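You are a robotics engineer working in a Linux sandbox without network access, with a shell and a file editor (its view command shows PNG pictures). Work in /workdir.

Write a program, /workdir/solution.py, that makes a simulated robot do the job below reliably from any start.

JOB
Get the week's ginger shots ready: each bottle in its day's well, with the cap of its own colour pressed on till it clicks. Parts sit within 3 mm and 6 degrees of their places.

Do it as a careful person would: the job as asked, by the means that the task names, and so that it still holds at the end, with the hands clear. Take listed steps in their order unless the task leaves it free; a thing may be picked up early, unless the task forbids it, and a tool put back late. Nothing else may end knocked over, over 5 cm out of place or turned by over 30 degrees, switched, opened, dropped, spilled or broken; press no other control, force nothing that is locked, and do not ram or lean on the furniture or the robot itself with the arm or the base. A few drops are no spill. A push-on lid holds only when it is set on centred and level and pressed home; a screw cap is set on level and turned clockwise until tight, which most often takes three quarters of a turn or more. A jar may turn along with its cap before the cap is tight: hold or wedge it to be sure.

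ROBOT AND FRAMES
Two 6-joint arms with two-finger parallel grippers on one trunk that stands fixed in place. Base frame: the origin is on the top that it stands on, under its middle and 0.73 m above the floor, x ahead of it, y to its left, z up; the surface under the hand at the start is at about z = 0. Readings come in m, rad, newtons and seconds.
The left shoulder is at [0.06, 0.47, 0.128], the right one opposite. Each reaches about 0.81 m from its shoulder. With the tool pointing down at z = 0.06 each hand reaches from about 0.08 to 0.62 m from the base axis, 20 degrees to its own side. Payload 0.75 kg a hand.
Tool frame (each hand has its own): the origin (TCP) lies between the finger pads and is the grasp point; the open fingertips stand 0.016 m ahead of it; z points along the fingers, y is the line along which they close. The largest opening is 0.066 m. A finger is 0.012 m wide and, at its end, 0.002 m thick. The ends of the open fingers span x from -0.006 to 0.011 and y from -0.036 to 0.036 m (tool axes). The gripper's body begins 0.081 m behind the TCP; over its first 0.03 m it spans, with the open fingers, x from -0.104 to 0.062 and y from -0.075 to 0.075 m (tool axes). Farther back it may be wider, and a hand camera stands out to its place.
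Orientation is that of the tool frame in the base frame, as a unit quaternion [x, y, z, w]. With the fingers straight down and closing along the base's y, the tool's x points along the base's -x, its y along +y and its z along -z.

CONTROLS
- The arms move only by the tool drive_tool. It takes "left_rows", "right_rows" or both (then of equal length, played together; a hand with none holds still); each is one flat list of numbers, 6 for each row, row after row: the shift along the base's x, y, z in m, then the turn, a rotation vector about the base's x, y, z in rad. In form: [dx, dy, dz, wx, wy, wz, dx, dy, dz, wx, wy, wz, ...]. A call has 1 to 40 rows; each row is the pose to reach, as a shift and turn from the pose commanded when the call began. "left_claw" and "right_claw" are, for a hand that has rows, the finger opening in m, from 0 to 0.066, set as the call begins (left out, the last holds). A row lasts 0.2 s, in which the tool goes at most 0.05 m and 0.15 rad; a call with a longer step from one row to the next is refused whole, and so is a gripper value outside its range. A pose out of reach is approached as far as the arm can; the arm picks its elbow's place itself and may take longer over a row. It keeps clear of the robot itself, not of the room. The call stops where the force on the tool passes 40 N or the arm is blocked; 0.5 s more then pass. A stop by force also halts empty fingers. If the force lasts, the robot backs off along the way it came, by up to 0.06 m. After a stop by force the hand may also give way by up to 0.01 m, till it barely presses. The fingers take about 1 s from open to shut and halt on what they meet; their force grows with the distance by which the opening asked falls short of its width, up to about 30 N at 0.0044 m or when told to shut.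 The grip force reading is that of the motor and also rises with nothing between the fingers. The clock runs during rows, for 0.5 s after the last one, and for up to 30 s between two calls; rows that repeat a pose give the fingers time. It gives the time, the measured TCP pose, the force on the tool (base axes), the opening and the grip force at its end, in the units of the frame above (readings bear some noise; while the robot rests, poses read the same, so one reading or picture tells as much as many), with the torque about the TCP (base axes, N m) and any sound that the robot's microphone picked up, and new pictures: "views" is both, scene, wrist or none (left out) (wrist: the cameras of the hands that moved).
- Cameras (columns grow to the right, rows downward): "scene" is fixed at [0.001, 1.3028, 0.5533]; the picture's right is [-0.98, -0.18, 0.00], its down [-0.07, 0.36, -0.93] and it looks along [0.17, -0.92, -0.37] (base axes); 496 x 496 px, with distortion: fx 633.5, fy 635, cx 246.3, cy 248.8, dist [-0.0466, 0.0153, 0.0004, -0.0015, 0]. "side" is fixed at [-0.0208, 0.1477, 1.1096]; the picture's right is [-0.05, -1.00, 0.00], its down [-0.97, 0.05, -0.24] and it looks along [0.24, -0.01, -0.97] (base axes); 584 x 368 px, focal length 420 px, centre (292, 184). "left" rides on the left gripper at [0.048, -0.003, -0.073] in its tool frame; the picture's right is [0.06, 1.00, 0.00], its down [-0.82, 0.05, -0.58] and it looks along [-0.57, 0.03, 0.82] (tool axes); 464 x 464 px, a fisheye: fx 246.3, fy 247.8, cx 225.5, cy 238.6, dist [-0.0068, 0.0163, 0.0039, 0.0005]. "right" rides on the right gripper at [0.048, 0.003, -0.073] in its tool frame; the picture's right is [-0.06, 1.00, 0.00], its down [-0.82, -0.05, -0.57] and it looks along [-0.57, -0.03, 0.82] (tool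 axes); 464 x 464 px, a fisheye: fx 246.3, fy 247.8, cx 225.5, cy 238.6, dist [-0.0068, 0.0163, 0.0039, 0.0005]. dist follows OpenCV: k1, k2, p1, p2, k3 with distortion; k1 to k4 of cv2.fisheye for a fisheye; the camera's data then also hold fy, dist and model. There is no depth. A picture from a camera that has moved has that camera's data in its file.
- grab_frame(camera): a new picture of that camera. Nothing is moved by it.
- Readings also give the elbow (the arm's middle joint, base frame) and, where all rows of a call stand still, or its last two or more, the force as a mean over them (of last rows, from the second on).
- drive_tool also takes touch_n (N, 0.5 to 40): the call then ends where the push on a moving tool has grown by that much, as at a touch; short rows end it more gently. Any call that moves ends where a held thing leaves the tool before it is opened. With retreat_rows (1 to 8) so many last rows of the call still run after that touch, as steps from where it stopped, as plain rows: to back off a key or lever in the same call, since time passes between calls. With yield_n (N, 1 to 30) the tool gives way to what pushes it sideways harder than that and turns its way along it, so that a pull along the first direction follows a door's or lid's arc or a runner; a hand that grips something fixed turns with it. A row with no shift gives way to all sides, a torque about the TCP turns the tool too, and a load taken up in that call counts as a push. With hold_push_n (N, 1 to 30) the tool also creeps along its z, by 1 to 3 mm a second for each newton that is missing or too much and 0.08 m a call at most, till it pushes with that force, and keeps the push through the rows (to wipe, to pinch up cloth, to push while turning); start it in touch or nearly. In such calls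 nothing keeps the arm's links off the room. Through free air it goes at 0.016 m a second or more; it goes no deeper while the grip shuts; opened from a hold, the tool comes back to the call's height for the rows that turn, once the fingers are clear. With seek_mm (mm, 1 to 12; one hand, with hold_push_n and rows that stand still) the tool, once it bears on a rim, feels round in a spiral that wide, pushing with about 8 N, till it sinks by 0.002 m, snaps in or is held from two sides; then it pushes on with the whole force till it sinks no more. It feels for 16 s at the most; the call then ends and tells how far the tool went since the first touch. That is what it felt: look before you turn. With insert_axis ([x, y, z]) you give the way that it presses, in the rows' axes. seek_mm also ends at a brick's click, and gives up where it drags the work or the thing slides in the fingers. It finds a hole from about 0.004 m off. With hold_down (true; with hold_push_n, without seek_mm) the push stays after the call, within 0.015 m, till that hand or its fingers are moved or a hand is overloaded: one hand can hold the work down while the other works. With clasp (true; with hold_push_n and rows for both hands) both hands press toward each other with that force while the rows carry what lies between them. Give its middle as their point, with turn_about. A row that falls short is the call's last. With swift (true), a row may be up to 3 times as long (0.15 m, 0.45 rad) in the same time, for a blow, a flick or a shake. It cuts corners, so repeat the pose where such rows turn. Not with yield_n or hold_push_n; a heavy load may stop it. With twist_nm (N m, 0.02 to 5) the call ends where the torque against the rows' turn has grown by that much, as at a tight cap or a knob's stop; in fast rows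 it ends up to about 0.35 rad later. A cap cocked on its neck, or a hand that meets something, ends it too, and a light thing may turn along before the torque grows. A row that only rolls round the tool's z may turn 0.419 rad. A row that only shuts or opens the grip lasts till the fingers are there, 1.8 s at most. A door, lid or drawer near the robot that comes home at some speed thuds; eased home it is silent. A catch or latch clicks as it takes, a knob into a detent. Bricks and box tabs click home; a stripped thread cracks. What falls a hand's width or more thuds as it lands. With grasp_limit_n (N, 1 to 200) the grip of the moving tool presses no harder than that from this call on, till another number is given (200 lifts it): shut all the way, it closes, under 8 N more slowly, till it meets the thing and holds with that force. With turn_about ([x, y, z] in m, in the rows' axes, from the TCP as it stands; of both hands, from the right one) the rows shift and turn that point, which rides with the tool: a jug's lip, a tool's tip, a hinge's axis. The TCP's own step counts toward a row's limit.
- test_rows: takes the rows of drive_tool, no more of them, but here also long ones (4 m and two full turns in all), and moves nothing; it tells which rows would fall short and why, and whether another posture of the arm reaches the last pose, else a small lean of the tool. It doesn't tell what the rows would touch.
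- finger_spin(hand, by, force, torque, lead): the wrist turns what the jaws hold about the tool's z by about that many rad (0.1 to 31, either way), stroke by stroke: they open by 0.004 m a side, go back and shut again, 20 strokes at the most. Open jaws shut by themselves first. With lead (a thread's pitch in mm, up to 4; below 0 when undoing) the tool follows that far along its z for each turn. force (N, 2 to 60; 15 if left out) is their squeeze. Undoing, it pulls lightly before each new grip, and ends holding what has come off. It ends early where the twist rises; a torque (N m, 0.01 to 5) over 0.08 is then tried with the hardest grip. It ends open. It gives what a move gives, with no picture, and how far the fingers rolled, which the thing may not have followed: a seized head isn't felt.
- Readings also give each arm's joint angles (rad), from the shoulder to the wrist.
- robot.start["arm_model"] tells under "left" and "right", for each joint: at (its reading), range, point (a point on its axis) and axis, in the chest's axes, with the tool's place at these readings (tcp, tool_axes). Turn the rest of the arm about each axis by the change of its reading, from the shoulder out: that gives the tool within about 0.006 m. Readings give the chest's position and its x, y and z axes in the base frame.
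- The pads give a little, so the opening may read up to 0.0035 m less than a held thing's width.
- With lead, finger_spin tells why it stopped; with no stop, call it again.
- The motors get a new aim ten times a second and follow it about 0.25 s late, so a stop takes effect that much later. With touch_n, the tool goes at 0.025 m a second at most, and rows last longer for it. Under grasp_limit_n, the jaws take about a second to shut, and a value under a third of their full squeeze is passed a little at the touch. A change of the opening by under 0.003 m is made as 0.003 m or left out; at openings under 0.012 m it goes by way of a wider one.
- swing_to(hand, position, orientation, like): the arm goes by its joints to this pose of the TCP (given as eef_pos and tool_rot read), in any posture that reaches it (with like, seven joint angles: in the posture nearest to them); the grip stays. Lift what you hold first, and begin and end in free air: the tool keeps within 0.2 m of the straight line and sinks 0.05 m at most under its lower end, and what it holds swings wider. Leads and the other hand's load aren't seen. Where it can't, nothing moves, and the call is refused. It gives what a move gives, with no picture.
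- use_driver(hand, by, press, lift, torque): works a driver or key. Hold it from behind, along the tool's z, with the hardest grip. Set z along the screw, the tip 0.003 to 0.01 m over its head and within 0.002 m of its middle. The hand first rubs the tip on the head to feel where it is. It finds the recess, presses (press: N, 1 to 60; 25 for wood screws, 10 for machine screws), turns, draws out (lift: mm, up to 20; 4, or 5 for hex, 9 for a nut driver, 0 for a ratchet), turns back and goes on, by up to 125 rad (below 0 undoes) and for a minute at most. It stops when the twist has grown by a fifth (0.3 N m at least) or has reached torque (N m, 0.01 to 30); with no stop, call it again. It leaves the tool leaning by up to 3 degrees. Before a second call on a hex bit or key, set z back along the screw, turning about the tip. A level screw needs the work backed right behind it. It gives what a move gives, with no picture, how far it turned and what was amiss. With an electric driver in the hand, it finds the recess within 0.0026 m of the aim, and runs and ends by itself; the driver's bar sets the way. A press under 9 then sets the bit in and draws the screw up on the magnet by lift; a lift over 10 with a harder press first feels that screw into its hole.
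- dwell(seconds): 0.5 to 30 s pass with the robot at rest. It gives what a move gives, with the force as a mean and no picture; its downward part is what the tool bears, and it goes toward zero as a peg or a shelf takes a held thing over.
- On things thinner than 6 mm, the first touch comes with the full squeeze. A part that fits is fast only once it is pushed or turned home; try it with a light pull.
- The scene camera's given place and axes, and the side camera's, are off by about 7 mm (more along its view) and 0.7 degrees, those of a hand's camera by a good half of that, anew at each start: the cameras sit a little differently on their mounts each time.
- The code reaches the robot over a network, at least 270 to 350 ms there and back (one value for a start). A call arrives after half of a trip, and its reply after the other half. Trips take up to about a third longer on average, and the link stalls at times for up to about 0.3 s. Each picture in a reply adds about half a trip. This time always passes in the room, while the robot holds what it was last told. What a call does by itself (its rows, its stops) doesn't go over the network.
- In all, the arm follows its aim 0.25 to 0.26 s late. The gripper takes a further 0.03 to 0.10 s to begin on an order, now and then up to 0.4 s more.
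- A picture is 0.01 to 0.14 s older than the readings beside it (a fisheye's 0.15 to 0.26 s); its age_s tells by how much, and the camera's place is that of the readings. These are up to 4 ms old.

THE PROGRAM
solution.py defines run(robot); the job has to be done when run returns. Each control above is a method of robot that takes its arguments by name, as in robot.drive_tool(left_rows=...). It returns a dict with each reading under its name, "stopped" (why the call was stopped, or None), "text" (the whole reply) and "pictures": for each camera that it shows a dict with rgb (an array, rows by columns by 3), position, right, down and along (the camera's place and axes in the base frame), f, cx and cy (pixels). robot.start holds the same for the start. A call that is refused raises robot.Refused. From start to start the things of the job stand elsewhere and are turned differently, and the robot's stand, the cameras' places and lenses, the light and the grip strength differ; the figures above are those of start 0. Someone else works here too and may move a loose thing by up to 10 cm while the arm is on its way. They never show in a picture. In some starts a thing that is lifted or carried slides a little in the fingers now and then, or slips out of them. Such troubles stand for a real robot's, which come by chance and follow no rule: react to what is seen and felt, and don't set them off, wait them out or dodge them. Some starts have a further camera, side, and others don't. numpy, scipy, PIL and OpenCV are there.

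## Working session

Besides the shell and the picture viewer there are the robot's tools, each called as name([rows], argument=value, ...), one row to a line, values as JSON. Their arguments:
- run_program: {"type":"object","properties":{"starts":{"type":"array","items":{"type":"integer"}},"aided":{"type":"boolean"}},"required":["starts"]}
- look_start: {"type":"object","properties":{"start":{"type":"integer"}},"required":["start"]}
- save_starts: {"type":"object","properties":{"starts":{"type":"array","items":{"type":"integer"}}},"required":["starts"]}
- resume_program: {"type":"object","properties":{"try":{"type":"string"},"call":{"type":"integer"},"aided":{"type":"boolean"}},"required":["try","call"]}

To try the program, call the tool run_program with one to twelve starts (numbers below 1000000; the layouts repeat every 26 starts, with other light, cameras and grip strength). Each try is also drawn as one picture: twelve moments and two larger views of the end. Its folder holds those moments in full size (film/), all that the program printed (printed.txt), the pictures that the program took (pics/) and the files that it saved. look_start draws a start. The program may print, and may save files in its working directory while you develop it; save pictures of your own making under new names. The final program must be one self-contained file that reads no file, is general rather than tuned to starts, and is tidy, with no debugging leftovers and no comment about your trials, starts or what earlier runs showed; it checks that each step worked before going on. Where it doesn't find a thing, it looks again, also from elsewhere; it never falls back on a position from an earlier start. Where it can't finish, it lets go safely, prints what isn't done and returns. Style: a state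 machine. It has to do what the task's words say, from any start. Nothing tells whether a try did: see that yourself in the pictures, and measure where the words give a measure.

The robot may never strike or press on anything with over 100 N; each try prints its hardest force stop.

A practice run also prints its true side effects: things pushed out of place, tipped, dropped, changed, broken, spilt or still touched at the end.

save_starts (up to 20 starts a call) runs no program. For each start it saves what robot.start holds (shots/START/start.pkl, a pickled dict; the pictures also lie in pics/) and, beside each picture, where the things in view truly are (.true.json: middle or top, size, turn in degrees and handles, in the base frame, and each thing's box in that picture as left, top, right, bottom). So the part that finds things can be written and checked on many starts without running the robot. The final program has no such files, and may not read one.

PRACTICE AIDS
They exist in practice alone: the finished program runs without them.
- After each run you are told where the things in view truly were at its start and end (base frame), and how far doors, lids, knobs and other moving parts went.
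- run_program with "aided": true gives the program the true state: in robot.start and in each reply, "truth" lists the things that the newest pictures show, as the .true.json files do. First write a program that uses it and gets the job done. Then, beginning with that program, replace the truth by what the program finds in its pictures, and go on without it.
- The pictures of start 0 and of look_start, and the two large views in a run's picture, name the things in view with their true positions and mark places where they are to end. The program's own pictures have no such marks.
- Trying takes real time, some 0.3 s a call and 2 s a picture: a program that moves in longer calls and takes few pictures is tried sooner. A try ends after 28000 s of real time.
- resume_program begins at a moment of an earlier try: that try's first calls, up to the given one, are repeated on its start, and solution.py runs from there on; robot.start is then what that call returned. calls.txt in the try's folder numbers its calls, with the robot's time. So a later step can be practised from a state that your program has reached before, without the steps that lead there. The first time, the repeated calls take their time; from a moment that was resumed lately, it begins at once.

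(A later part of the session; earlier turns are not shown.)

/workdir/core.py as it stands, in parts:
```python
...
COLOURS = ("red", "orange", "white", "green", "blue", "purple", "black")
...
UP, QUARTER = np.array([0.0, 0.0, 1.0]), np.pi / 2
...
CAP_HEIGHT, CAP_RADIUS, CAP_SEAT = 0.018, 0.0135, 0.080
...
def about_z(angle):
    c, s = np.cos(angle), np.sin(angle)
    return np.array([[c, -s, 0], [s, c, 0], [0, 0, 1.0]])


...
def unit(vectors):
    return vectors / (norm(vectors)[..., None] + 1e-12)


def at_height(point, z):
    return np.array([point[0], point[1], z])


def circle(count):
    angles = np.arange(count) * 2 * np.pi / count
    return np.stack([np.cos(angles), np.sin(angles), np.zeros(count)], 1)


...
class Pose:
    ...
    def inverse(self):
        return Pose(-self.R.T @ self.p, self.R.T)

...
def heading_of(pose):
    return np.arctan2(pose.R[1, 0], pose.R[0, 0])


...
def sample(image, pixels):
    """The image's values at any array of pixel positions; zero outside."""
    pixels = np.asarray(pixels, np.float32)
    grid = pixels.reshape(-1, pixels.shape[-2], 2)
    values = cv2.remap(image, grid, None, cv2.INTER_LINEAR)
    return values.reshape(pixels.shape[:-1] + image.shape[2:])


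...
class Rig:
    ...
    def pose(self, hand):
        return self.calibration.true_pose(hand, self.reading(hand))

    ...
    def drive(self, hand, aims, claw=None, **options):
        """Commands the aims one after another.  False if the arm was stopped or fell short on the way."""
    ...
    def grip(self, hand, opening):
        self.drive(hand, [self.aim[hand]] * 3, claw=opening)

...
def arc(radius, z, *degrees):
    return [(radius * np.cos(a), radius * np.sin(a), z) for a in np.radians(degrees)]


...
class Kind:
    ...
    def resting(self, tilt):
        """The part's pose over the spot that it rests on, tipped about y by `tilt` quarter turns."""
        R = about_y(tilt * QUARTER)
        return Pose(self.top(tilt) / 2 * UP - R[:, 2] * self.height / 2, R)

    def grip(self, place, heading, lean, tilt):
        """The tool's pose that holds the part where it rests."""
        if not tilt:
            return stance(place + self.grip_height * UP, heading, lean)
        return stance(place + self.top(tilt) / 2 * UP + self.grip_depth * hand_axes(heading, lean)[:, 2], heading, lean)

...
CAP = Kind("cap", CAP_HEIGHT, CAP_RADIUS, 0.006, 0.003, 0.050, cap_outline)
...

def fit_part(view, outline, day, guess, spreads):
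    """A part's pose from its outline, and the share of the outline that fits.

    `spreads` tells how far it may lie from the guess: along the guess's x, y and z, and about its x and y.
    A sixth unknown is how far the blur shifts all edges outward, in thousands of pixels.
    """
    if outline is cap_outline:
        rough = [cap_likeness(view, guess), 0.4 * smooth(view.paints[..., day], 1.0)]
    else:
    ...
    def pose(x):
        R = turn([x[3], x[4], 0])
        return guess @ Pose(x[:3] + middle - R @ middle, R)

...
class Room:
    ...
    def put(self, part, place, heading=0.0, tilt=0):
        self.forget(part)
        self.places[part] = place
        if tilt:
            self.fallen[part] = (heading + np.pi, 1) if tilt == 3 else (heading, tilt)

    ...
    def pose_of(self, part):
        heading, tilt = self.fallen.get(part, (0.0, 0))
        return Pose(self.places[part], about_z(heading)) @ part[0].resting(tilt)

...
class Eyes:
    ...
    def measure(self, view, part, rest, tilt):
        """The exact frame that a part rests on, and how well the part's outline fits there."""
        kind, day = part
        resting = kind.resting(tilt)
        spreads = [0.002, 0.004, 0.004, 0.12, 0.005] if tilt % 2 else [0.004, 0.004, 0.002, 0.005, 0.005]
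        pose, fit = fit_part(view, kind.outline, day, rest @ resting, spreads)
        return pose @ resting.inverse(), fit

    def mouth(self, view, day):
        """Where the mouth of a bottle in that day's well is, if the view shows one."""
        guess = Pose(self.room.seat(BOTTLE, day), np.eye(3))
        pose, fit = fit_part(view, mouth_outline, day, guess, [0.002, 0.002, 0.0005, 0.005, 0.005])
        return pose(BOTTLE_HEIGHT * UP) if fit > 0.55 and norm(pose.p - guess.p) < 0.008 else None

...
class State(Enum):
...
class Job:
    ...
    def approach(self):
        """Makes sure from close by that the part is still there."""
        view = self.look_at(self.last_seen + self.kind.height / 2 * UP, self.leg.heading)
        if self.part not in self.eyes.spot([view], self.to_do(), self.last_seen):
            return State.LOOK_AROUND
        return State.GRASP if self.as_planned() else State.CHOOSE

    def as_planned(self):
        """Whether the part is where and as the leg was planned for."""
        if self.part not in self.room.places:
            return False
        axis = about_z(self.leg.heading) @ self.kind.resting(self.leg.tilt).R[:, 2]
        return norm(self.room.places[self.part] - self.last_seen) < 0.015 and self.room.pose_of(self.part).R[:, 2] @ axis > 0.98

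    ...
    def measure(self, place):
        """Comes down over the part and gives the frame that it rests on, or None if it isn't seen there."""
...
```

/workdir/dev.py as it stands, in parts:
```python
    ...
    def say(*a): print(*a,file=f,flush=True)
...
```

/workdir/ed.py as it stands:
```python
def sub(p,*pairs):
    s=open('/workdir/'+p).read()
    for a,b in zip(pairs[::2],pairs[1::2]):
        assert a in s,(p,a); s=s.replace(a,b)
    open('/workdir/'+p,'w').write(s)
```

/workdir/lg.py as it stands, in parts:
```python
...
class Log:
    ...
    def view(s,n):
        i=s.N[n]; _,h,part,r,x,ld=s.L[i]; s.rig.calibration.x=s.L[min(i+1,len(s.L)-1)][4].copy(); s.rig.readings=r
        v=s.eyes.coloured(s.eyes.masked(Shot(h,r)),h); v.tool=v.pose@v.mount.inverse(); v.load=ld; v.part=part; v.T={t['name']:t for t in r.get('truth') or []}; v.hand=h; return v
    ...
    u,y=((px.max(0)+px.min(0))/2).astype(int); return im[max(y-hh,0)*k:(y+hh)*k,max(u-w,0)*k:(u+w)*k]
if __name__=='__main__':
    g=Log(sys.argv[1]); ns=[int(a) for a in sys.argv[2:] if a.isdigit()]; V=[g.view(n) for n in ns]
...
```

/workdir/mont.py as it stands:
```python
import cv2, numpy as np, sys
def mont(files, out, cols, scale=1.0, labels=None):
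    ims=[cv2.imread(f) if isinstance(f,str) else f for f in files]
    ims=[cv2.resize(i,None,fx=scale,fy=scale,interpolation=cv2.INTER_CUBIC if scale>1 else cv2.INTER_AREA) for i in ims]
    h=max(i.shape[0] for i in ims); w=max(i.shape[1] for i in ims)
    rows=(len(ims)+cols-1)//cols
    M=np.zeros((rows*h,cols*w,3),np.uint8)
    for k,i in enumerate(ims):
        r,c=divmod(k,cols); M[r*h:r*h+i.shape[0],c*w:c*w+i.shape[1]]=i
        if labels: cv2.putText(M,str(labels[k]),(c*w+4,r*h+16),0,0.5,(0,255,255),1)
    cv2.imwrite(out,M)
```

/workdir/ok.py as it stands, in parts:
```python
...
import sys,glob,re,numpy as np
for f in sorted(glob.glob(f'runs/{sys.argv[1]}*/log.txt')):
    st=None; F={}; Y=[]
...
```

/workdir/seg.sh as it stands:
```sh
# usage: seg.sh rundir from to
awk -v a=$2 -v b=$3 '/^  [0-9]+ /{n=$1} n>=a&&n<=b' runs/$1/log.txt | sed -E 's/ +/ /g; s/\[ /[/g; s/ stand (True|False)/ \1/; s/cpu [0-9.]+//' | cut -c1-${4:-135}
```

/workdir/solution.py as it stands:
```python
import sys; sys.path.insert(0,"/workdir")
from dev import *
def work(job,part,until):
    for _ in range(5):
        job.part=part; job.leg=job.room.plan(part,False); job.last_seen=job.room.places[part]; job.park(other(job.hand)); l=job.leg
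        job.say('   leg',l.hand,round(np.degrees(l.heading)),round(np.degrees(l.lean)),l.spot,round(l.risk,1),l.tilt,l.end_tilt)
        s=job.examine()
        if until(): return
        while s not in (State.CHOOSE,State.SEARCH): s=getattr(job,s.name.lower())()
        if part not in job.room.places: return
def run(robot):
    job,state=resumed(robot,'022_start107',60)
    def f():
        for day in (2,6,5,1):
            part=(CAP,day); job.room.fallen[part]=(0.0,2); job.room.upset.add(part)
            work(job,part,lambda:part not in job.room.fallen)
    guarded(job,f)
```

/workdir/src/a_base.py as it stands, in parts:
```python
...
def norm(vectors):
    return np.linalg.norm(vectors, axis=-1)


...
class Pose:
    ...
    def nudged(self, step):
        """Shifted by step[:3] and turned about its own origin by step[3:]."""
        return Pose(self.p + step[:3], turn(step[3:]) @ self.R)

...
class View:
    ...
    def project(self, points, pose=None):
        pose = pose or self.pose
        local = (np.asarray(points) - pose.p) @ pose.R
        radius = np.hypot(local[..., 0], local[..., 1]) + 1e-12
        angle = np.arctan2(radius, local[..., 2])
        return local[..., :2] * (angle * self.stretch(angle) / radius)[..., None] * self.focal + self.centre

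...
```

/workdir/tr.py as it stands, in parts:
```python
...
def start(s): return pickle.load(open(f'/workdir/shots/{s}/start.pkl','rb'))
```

```bash
cd /workdir && sh seg.sh 026_start107 60 560 | grep -E "leg|fit|found|<< (CHOOSE|BACK|GRASP|RETRY|DROP|LOOK)|SHORT|stopp" | sed -E 's/np.float64//; s/ at \[[^]]*\]//' | cut -c1-90 | head -90
```

```text
 found [318.8 -265.7 0. ] (0.0, 2)
<< GRASP  ([0.321, -0.264, 0.009], 0)
 fit cap 0.23 d [0.4 0.4 0.1] [-0.1 0. ] tool [-4.4 0.2 26.3] True
<< BACK_OFF  ([0.383, -0.339, 0.009], 0)
<< CHOOSE  ([0.383, -0.339, 0.009], 0)
 leg right 135 52 [0.4 -0.4 0. ] 2.8 2 3
 found [381. -342. 0.] (0.0, 2)
<< CHOOSE  ([0.383, -0.339, 0.009], 0)
 leg right 0 -38 [0.4 -0.4 0. ] 2.6 2 1
 found [380.9 -341.3 0. ] (0.0, 2)
<< GRASP  ([0.383, -0.339, 0.009], 0)
 fit cap 0.75 d [0.5 -0.5 1.8] [-0. 0.1] tool [-4.5 -0. 28. ] False
 fit cap 0.94 d [0.5 -0.3 1.8] [0.1 1. ] tool [8.2 -0.2 7.5] True
 fit cap 0.72 d [0.2 0.1 0.7] [0. -0.1] tool [7.9 -0.1 8.1] False
 fit cap 0.73 d [0.3 0.3 0.1] [-0.2 -5.1] tool [8.4 0.1 7.8] False
 fit cap 0.79 d [-0.3 -0.1 0.3] [0. 0.3] tool [7.6 -0.2 8.2] False
 fit cap 0.58 d [-1.2 -1.9 -0.7] [-1. -0.5] tool [7.1 -2. 6.9] False
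<< CHOOSE  ([0.403, -0.375, 0.014], 90)
 leg right 45 -38 [0.4 -0.4 0. ] 0.1 1 0
 found [403.5 -376. 0. ] ((0.7853981633974483), 1)
<< GRASP  ([0.403, -0.375, 0.014], 90)
 fit cap 0.71 d [-0.6 0.2 -1.9] [-0.3 -0. ] tool [-4.2 0.3 43.4] False
 fit cap 0.71 d [0.9 0. -0.6] [0.1 -0.5] tool [10.7 0. 18.6] False
 fit cap 0.72 d [2.3 -0.1 -0.9] [0.1 -0.8] tool [10. -0.1 19.8] False
 fit cap 0.86 d [1.5 0.1 -0.8] [0.1 0.4] tool [10.4 0.1 20.3] False
 fit cap 0.9 d [1.2 -0.1 -0.2] [0. -0.1] tool [9.8 0. 21.3] False
 fit cap 0.73 d [-1.7 -1. 2. ] [0.9 0.8] tool [9.4 -1. 18.8] False
<< CHOOSE  ([0.404, -0.371, 0.009], 179)
 leg right 16 0 None 0.0 0 0
 found [401.9 -371.1 0. ] None
<< GRASP  ([0.404, -0.371, 0.009], 179)
 leg right 315 -38 [0.3 -0.5 0. ] 3.3 2 1
 found [230.8 -294. 0. ] (0.0, 2)
<< CHOOSE  ([0.232, -0.291, 0.009], 0)
 leg right 315 -38 [0.3 -0.5 0. ] 3.3 2 1
 found [230.8 -293.6 0. ] (0.0, 2)
<< GRASP  ([0.232, -0.291, 0.009], 0)
 fit cap 0.83 d [-0. 0.5 -1.1] [0. 0.1] tool [-2.7 1.2 23.2] True
 fit cap 1.0 d [0.3 0.2 -0. ] [0. 0.3] tool [8.4 0.1 6.2] True
 fit cap 0.95 d [0.4 -0.1 -0.1] [-0. 0.1] tool [8.7 -0. 6.4] False
 fit cap 0.95 d [0. 0.1 0. ] [-0. 0.2] tool [8.7 0.1 6.4] False
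 fit cap 0.98 d [-1.1 1.4 0.4] [0.3 0.5] tool [7.6 1.5 6. ] False
<< CHOOSE  ([0.232, -0.291, 0.009], 0)
 leg right 255 -38 [0.3 -0.5 0. ] 0.6 1 0
 found [311.9 -462.7 0. ] ((4.4505895925855405), 1)
<< GRASP  ([0.232, -0.291, 0.009], 0)
 fit cap 0.93 d [1.4 -2. -1.2] [-0.4 -0.1] tool [-5.4 -2.6 43.2] False
 fit cap 1.0 d [0.5 -0.2 -0.3] [0. -0.1] tool [9.8 -0.2 19.2] True
 fit cap 1.0 d [0.6 0.3 -0.1] [0.1 -0.2] tool [9.5 0.1 19.8] False
 fit cap 1.0 d [0.3 -0.6 -0.1] [-0. 0.] tool [9.4 -0.5 20. ] False
 fit cap 0.82 d [0.1 -1.7 0.1] [-0. -0.5] tool [9.3 -2.2 20. ] False
<< CHOOSE  ([0.232, -0.291, 0.009], 0)
 leg right -16 0 None 0.0 0 0
 found [263. -527.5 0. ] None
<< GRASP  ([0.232, -0.291, 0.009], 0)
 leg right 30 -38 [0.3 -0.4 0. ] 2.7 2 1
 found [286. -350.7 0. ] (0.0, 2)
<< GRASP  ([0.288, -0.347, 0.009], 0)
 fit cap 0.71 d [-0.4 1.1 1.4] [-0. -0.] tool [-4.2 0.6 26. ] False
 fit cap 0.97 d [-0.8 0.1 -1. ] [-0. 0.2] tool [10. 0.1 4. ] True
 fit cap 0.95 d [0. -0.1 -0.8] [0. 0.3] tool [10.6 -0.1 3.3] False
 fit cap 0.97 d [-0.3 0.2 -0.3] [0. 0.5] tool [10.5 0.2 2.9] False
 fit cap 0.93 d [-0.4 -6.6 -0.1] [2.8 0.7] tool [10.3 -6.4 2.5] False
 fit cap 1.0 d [-0.7 7.6 -0.5] [-1.7 0.3] tool [10.2 7.8 2.1] False
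 fit cap 0.9 d [-1. -1.3 -0.4] [-0.2 0.9] tool [9.9 -1.2 2. ] False
<< CHOOSE  ([0.288, -0.347, 0.009], 0)
 leg right 315 -38 [0.3 -0.4 0. ] 0.2 1 0
 found [269.3 -363.5 0. ] ((5.497787143782138), 1)
<< GRASP  ([0.288, -0.347, 0.009], 0)
 fit cap 0.64 d [1.1 -1.6 -0.1] [0.2 -0.1] tool [-5.4 -1.4 43. ] False
 fit cap 0.98 d [0.3 -0.2 -0.2] [-0.1 -0.5] tool [10.2 -0.2 18.3] True
 fit cap 1.0 d [0.3 0.1 0.2] [-0. -0.1] tool [9.8 -0.1 18.5] False
 fit cap 0.86 d [0.2 -0.2 -0.2] [-0.1 -0.4] tool [9.8 -0.3 18.8] False
 fit cap 0.79 d [0.7 3.4 2. ] [1.2 1.6] tool [7.9 3.1 18. ] False
<< CHOOSE  ([0.288, -0.347, 0.009], 0)
 leg right 17 0 None 0.0 0 0
 found [289. -398. 0.] None
<< GRASP  ([0.288, -0.347, 0.009], 0)
 leg right 0 -38 [0.3 -0.3 0. ] 5.4 2 1
 found [91.8 -300.4 0. ] (0.0, 2)
<< GRASP  ([0.094, -0.298, 0.009], 0)
 fit cap 0.98 d [0.7 0.2 3.5] [0. 0.1] tool [-6.7 -0.5 28.6] True
 fit cap 0.98 d [0.1 -0.1 0.7] [0. 1.1] tool [7. -0.1 7.3] True
 fit cap 0.85 d [-0.2 -0. 0.4] [-0. 0.4] tool [6.6 -0.1 7.5] False
 fit cap 0.81 d [0.2 0.3 0.2] [0. -0.3] tool [6.7 0.2 7.8] False
 fit cap 0.75 d [-2.5 -4.3 -2.5] [1.1 0.7] tool [6.2 -4.1 4.3] False
<< CHOOSE  ([0.094, -0.298, 0.009], 0)
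 leg right 15 -38 [0.2 -0.3 0. ] 0.4 1 0
 found [339.7 -291.3 0. ] ((0.2617993877991494), 1)
<< GRASP  ([0.094, -0.298, 0.009], 0)
```

```bash
cd /workdir && cat lg.py && cat > ex.py <<'EOF'
"""EXAMINE episodes of a run: (part name, [call numbers], found place, fallen)."""
import re,numpy as np
def episodes(d):
    out=[]; cur=None
    for l in open(d+'/log.txt'):
        if l.startswith('>> EXAMINE'): cur=[l.split()[3:5],[]]
        elif l.startswith('>>'): cur=None
        elif cur and l.rstrip().endswith('PIC'): cur[1].append(int(l.split()[0]))
        elif cur and l.startswith('   found'):
            m=re.match(r'   found \[(.*?)\] (.*)',l); out.append((cur[0],cur[1],np.array(m[1].split(),float)/1e3,eval(m[2])))
    return out
if __name__=='__main__':
    import sys,cv2,lg
    from core import *
    d=sys.argv[1]; L=lg.Log(d); T=[]
    for nm,ns,p,f in episodes(d):
        col=[]
        for n in ns:
            v=L.view(n); c=v.project(p+0.01*UP).round().astype(int); im=cv2.getRectSubPix(v.rgb,(70,70),tuple(map(float,c)))
            im=cv2.resize(im,None,fx=1.6,fy=1.6,interpolation=cv2.INTER_CUBIC); cv2.putText(im,f'{n} {f and f[1]}',(2,10),0,0.35,(0,0,0)); col.append(im)
        T.append(np.vstack(col))
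    while len(T)%8: T.append(T[0]*0)
    cv2.imwrite('v/a.png',np.vstack([np.hstack(T[i:i+8]) for i in range(0,len(T),8)])[...,::-1])
EOF
python ex.py runs/026_start107
```

```text
import pickle,sys,glob
from core import *
from mont import mont
np.set_printoptions(precision=2,suppress=True,linewidth=170)
class Fake:
    def __init__(s,st): s.start=st
class Log:
    def __init__(s,d):
        s.st,s.L,s.table,s.walls,s.bare=pickle.load(open(d+'/log.pkl','rb')); s.rig=Rig(Fake(s.st)); s.room=Room(s.rig); s.eyes=Eyes(s.rig,s.room); s.eyes.table=s.table
        s.N={e[0]:i for i,e in enumerate(s.L)}
    def view(s,n):
        i=s.N[n]; _,h,part,r,x,ld=s.L[i]; s.rig.calibration.x=s.L[min(i+1,len(s.L)-1)][4].copy(); s.rig.readings=r
        v=s.eyes.coloured(s.eyes.masked(Shot(h,r)),h); v.tool=v.pose@v.mount.inverse(); v.load=ld; v.part=part; v.T={t['name']:t for t in r.get('truth') or []}; v.hand=h; return v
COLS=np.array([(.85,.14,.08),(1,.5,0),(1,1,1),(.1,.6,.1),(.1,.4,.8),(.5,.1,.7),(.1,.1,.1),(1,.9,0),(.4,.55,.55)])
def pim(v): return np.uint8(np.clip(v.paints@COLS+(1-v.paints.sum(2))[...,None]*[1,0,1],0,1)*255*(.6+.4*v.mask[...,None]))[...,::-1].copy()
def draw(v,edges,pose,k=3,w=60,hh=85):
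    im=cv2.resize(np.uint8(np.clip(v.balanced[...,::-1]*230,0,255)),None,fx=k,fy=k,interpolation=cv2.INTER_CUBIC)
    px=v.project(pose(edges(pose.inverse()(v.pose.p))[:,:3]))
    for p in px: cv2.circle(im,(int(p[0]*k+k/2),int(p[1]*k+k/2)),1,(255,255,0),-1)
    u,y=((px.max(0)+px.min(0))/2).astype(int); return im[max(y-hh,0)*k:(y+hh)*k,max(u-w,0)*k:(u+w)*k]
if __name__=='__main__':
    g=Log(sys.argv[1]); ns=[int(a) for a in sys.argv[2:] if a.isdigit()]; V=[g.view(n) for n in ns]
    ims=[v.rgb[:370,:,::-1].copy() for v in V]
    if 'p' in sys.argv: ims+=[pim(v)[:370] for v in V]
    mont(ims,'v/a.png',min(4,len(ns)),.9,ns*2)
```

View /workdir/v/a.png

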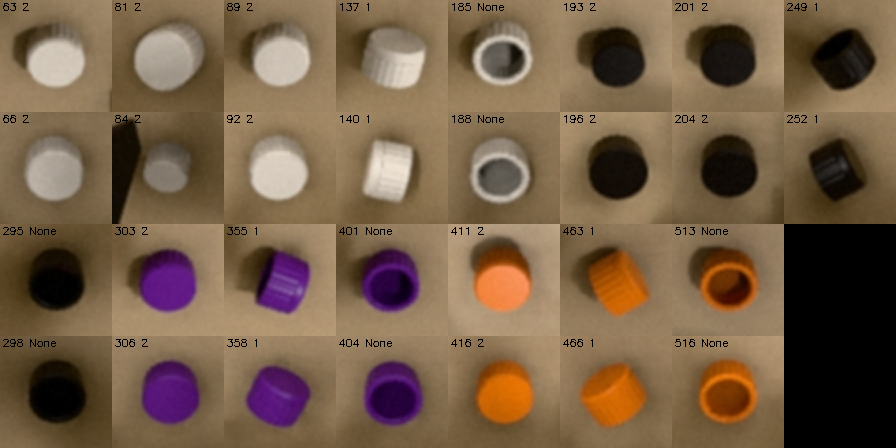

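```bash
cd /workdir && cat > t16.py <<'EOF'
import lg,ex,time,sys
from core import *
def hollow(view,pose):
    eye=pose.inverse()(view.pose.p); near=np.arctan2(eye[1],eye[0])
    v=view.balanced.max(-1)
    def level(r,degs): return np.median(sample(v,view.project(pose(np.array(arc(r,CAP_HEIGHT,*degs))@about_z(near).T))))
    rim=level(0.0117,range(-70,71,10)); inner=np.median([level(r,range(0,360,20)) for r in (0.003,0.005,0.007)])
    return rim,inner
def lie(E,views,part,place):
    out=[]
    for heading,tilt in [(0,0)]+[(h,1) for h in np.radians(range(0,180,20))]:
        rest=Pose(place,about_z(heading)); fits=[E.measure(v,part,rest,tilt) for v in views]
        out.append((sum(f for _,f in fits),tilt,fits))
    return out
if __name__=='__main__':
  d=sys.argv[1]; L=lg.Log(d)
  for nm,ns,p,f in ex.episodes(d):
    V=[L.view(n) for n in ns]; part=(CAP,COLOURS.index(nm[1])); t=time.time(); o=lie(L.eyes,V,part,p)
    b=max(o[1:],key=lambda e:e[0])
    print(nm[1],ns[0],f and (round(np.degrees(f[0])%180),f[1]),'up',np.array([x[1] for x in o[0][2]]),'ly',np.array([x[1] for x in b[2]]),[round(np.degrees(heading_of(x[0]))) for x in b[2]],'hol',np.array([hollow(v,x[0]) for v,x in zip(V,o[0][2])]).ravel()*100,round(time.time()-t))
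EOF
python t16.py runs/026_start107
```

```text
white 63 (0, 2) up [0.79 0.96] ly [0.68 0.54] [82, 82] hol [ 95.3  101.79  94.51  92.06] 3
white 81 (0, 2) up [0.96 0.93] ly [0.61 0.84] [-2, -20] hol [86.3  82.75 68.29 68.18] 3
white 89 (0, 2) up [0.91 0.96] ly [0.5  0.66] [112, 117] hol [94.35 97.65 97.79 98.11] 3
white 137 (45, 1) up [0.59 0.43] ly [0.91 0.89] [44, 45] hol [ 67.33  91.71 103.45 105.63] 3
white 185 None up [0.89 0.98] ly [0.62 0.66] [102, 118] hol [78.27 39.31 81.86 49.12] 3
black 193 (0, 2) up [0.96 1.  ] ly [0.71 0.34] [89, 77] hol [10.3  11.33  9.51  8.29] 3
black 201 (0, 2) up [0.96 1.  ] ly [0.48 0.61] [138, 137] hol [10.19 10.45  8.73  7.18] 3
black 249 (75, 1) up [0.57 0.62] ly [0.95 0.96] [75, 75] hol [ 2.32  8.61 16.1   9.92] 3
black 295 None up [1. 1.] ly [0.7  0.39] [22, 7] hol [5.35 0.4  4.03 0.49] 3
purple 303 (0, 2) up [0.88 1.  ] ly [0.46 0.64] [127, 121] hol [60.85 66.2  65.04 64.5 ] 3
purple 355 (135, 1) up [0.45 0.57] ly [0.89 0.96] [136, 136] hol [56.98 66.61 55.46 65.03] 3
purple 401 None up [0.89 1.  ] ly [0.52 0.64] [159, 162] hol [56.25 28.15 54.23 31.31] 3
orange 411 (0, 2) up [0.82 0.89] ly [0.66 0.52] [150, 141] hol [ 96.86 104.34  97.65  95.26] 3
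orange 463 (15, 1) up [0.45 0.57] ly [0.89 1.  ] [17, 16] hol [74.36 95.63 88.07 99.27] 3
orange 513 None up [0.86 0.91] ly [0.62 0.64] [72, 57] hol [85.03 38.07 85.44 51.29] 3
```

```bash
cd /workdir && cat > /tmp/p7.py <<'EOF'
from ed import sub
sub('src/d_shape.py','''def fit_part(''','''def inverted(view, pose):
    """Above zero if a cap that fits this pose is the other way round: its open end is darker within than at the rim."""
    eye = pose.inverse()(view.pose.p) - CAP_HEIGHT / 2 * UP
    end = pose @ Pose(CAP_HEIGHT * (eye[2] > 0) * UP, about_z(np.arctan2(eye[1], eye[0])))
    rim, within = (np.median(sample(view.balanced.max(-1), view.project(end(points)))) + 0.01
                   for points in (arc(0.0117, 0, *range(-70, 71, 10)), circle(18) * 0.005))
    return unit(eye)[2] * (0.76 - within / rim)


def fit_part(''')
sub('src/f_eyes.py','''    def mouth(''','''    def see_how_cap_rests(self, views, part):
        """Notes whether a cap stands, lies on its side or is upside down."""
        options = []
        for heading, tilt in [(0.0, 0)] + [(heading, 1) for heading in np.radians(np.arange(0, 180, 20))]:
            guess = Pose(self.room.places[part], about_z(heading))
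            rests, fits = zip(*[self.measure(view, part, guess, tilt) for view in views])
            options.append((sum(fits), rests, rests[np.argmax(fits)], tilt))
        _, rests, rest, tilt = max(options, key=lambda option: option[0])
        flipped = sum(inverted(view, each @ CAP.resting(tilt)) for view, each in zip(views, rests)) > 0
        as_left = self.room.pose_of(part).R[:, 2] @ rest.R[:, 0]
        if tilt and abs(as_left) > 0.9:
            flipped = as_left < 0
        self.room.put(part, at_height(rest.p, 0), heading_of(rest), tilt + 2 * flipped)

    def mouth(''')
sub('src/g_job.py','''            return State.LOOK_AROUND
        return State.GRASP if self.as_planned() else State.CHOOSE

    def look_around''','''            return State.LOOK_AROUND
        if self.kind is CAP:
            self.eyes.see_how_cap_rests(views, self.part)
        return State.GRASP if self.as_planned() else State.CHOOSE

    def look_around''')
EOF
PYTHONPATH=. python /tmp/p7.py && sh build.sh && cat > t16.py <<'EOF'
import lg,ex,sys,core
from core import *
d=sys.argv[1]; L=lg.Log(d); inv=core.inverted; I=[]
core.inverted=lambda v,p:(I.append(inv(v,p)),I[-1])[1]
for nm,ns,p,f in ex.episodes(d):
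    V=[L.view(n) for n in ns]; part=(CAP,COLOURS.index(nm[1])); L.room.put(part,p); I.clear(); L.eyes.see_how_cap_rests(V,part); g=L.room.fallen.get(part)
    print(nm[1],ns[0],f and (round(np.degrees(f[0])%360),f[1]),g and (round(np.degrees(g[0])%360),int(g[1])),np.array(I))
EOF
python t16.py runs/026_start107
```

```text
white 63 (0, 2) None [-0.27 -0.19]
white 81 (0, 2) None [-0.18 -0.16]
white 89 (0, 2) None [-0.24 -0.21]
white 137 (45, 1) (224, 1) [0.01 0.02]
white 185 None (360, 2) [0.22 0.14]
black 193 (0, 2) None [-0.28 -0.11]
black 201 (0, 2) None [-0.23 -0.07]
black 249 (255, 1) (75, 1) [-0.23 -0.15]
black 295 None (360, 2) [0.47 0.38]
purple 303 (0, 2) None [-0.29 -0.21]
purple 355 (315, 1) (136, 1) [-0.05 -0.04]
purple 401 None (0, 2) [0.22 0.15]
orange 411 (0, 2) None [-0.28 -0.19]
orange 463 (15, 1) (196, 1) [0.04 0.04]
orange 513 None (360, 2) [0.27 0.13]
```

```bash
cd /workdir && for f in runs/*/log.txt; do awk -v f=$f '/^>>/{st=$2" "$4" "$5} /held thing left/{split(f,a,"/"); line=$0; sub(/ F .*/,"",line); getline nx; print a[2], st, line, nx}' $f; done | sed -E 's/ +/ /g' | cut -c1-130; ls runs | wc -l; ls runs | tail -40 | tr '\n' ' '
```

```text
022_start107 GRASP bottle purple 72 r n8 foot [218.2 -46. 118.5] << DROPPED cpu 0.2 ([0.277, -0.033, 0.017], 90)
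022_start112 GRASP bottle red 588 r n8 foot [ 147.5 -333.3 90.1] << DROPPED cpu 0.2 ([0.139, -0.275, 0.017], 90)
54
008_start25 008_start3 008_start5 008_start8 009_start0 010_start0 010_start5 011_start1 011_start2 012_start1 013_start11 013_start17 013_start24 013_start3 014_start11 015_start100 015_start101 016_start100 016_start102 016_start103 016_start104 017_start100 018_start100 019_start100 020_start100 021_start100 022_start105 022_start106 022_start107 022_start108 022_start109 022_start110 022_start111 022_start112 022_start113 022_start114 023_start108 024_start108 025_start107 026_start107 
```

```bash
cd /workdir && for d in runs/0*; do n=$(grep -c "DROPPED" $d/log.txt 2>/dev/null); c=$(grep -c "^>> GRASP" $d/log.txt 2>/dev/null); [ -n "$c" ] && [ "$c" -gt 5 ] && echo -n "${d#runs/}:$c/$n "; done; echo; grep -h "^ *[0-9]* .*held thing" runs/022_start107/log.txt | cut -c90-400; python - <<'EOF'
import re,glob,numpy as np
# in-hand slides: change of the load's tool z between consecutive fits while carrying
for f in sorted(glob.glob('runs/0[12]*/log.txt')):
    st=None;prev=None;out=[]
    for l in open(f):
        if l.startswith('>>'):
            st=l.split()[1]
            if st in('GRASP','CHOOSE'): prev=None
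        m=re.match(r'   fit (bottle|cap) ([\d.]+) d \[(.*?)\] \[(.*?)\]',l)
        if m and st in('GRASP','CARRY','ALIGN') and float(m[2])>0.6:
            d=np.array(m[3].split(),float); r=np.array(m[4].split(),float)
            if prev is not None and (np.abs(d).max()>3.5 or np.abs(r).max()>4): out.append(f'{st[:3]}{m[1][0]}{d.round().astype(int)}{r.round().astype(int)}')
            prev=1
    if out: print(f.split('/')[1],len(out),' '.join(out[:4]))
EOF
```

```text
009_start0:17/0 012_start1:25/0 013_start11:19/0 013_start17:18/0 013_start24:20/0 013_start3:21/0 016_start100:16/0 016_start102:20/0 016_start103:16/0 016_start104:18/0 022_start105:17/0 022_start106:25/0 022_start107:17/2 022_start108:29/0 022_start110:17/0 022_start111:16/0 022_start112:16/2 022_start113:18/0 022_start114:16/0 026_start107:9/0 
hand): the held thing left the tool; the commanded pose is now the measured one  
012_start1 4 ALIb[-1  0 -1][0 4] ALIb[-1  0 -2][0 4] CARb[2 0 5][  1 -13] ALIb[ 0  1 -4][0 0]
013_start11 1 CARb[ 0  0 -4][0 0]
013_start17 1 ALIc[ 0  0 -1][0 7]
013_start3 1 GRAb[ 3  0 -4][ 0 -1]
016_start100 1 GRAb[ 1  0 -4][0 0]
016_start102 1 GRAb[ 0 -1 -6][0 0]
016_start104 2 GRAb[ 1  0 -4][0 0] ALIc[0 0 1][ 0 -5]
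022_start107 2 CARb[ 0  0 -5][0 0] GRAb[ 1  0 -4][ 0 -1]
022_start110 1 ALIc[-1  0  1][ 0 -4]
022_start113 3 GRAb[ 1  0 -8][ 0 -1] CARb[ 0  0 -5][0 0] GRAb[ 2  0 -4][0 0]
025_start107 1 CARb[ 4  0 -4][ 0 -2]
026_start107 1 CARc[0 0 0][ 0 -5]
```

```bash
cd /workdir && cp -r src src_v4 && cat > stress.py <<'EOF'
"""Development only: lets parts fall on purpose to practise the recovery."""
from dev import *
import dev
class Clumsy(Job):
    def __init__(s,robot):
        super().__init__(robot); s.rng=np.random.default_rng(int(abs(robot.start['left_eef_pos'][0])*1e5))
        s.victims=[(0,int(s.rng.integers(7)))]+[(1,int(d)) for d in s.rng.choice(7,2,replace=False)]
    def carry(s):
        key=(int(s.kind is CAP),s.day)
        if key in s.victims:
            s.victims.remove(key); s.say('   FORCED DROP')
            v=s.rng.normal(size=6)*[.015,.015,0,.2,.2,0]; v[2]=-0.02; a=s.rig.aim[s.hand]; n=int(norm(v[3:])/0.1)+2
            s.rig.drive(s.hand,[a.nudged(v*t/n) for t in range(1,n+1)]); s.rig.grip(s.hand,0.05)
            return State.DROPPED
        return super().carry()
def run(robot): dev.run(robot,Clumsy)
EOF
printf 'import sys; sys.path.insert(0,"/workdir")\nfrom stress import run\n' > solution.py
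```

```text
(no output)
```

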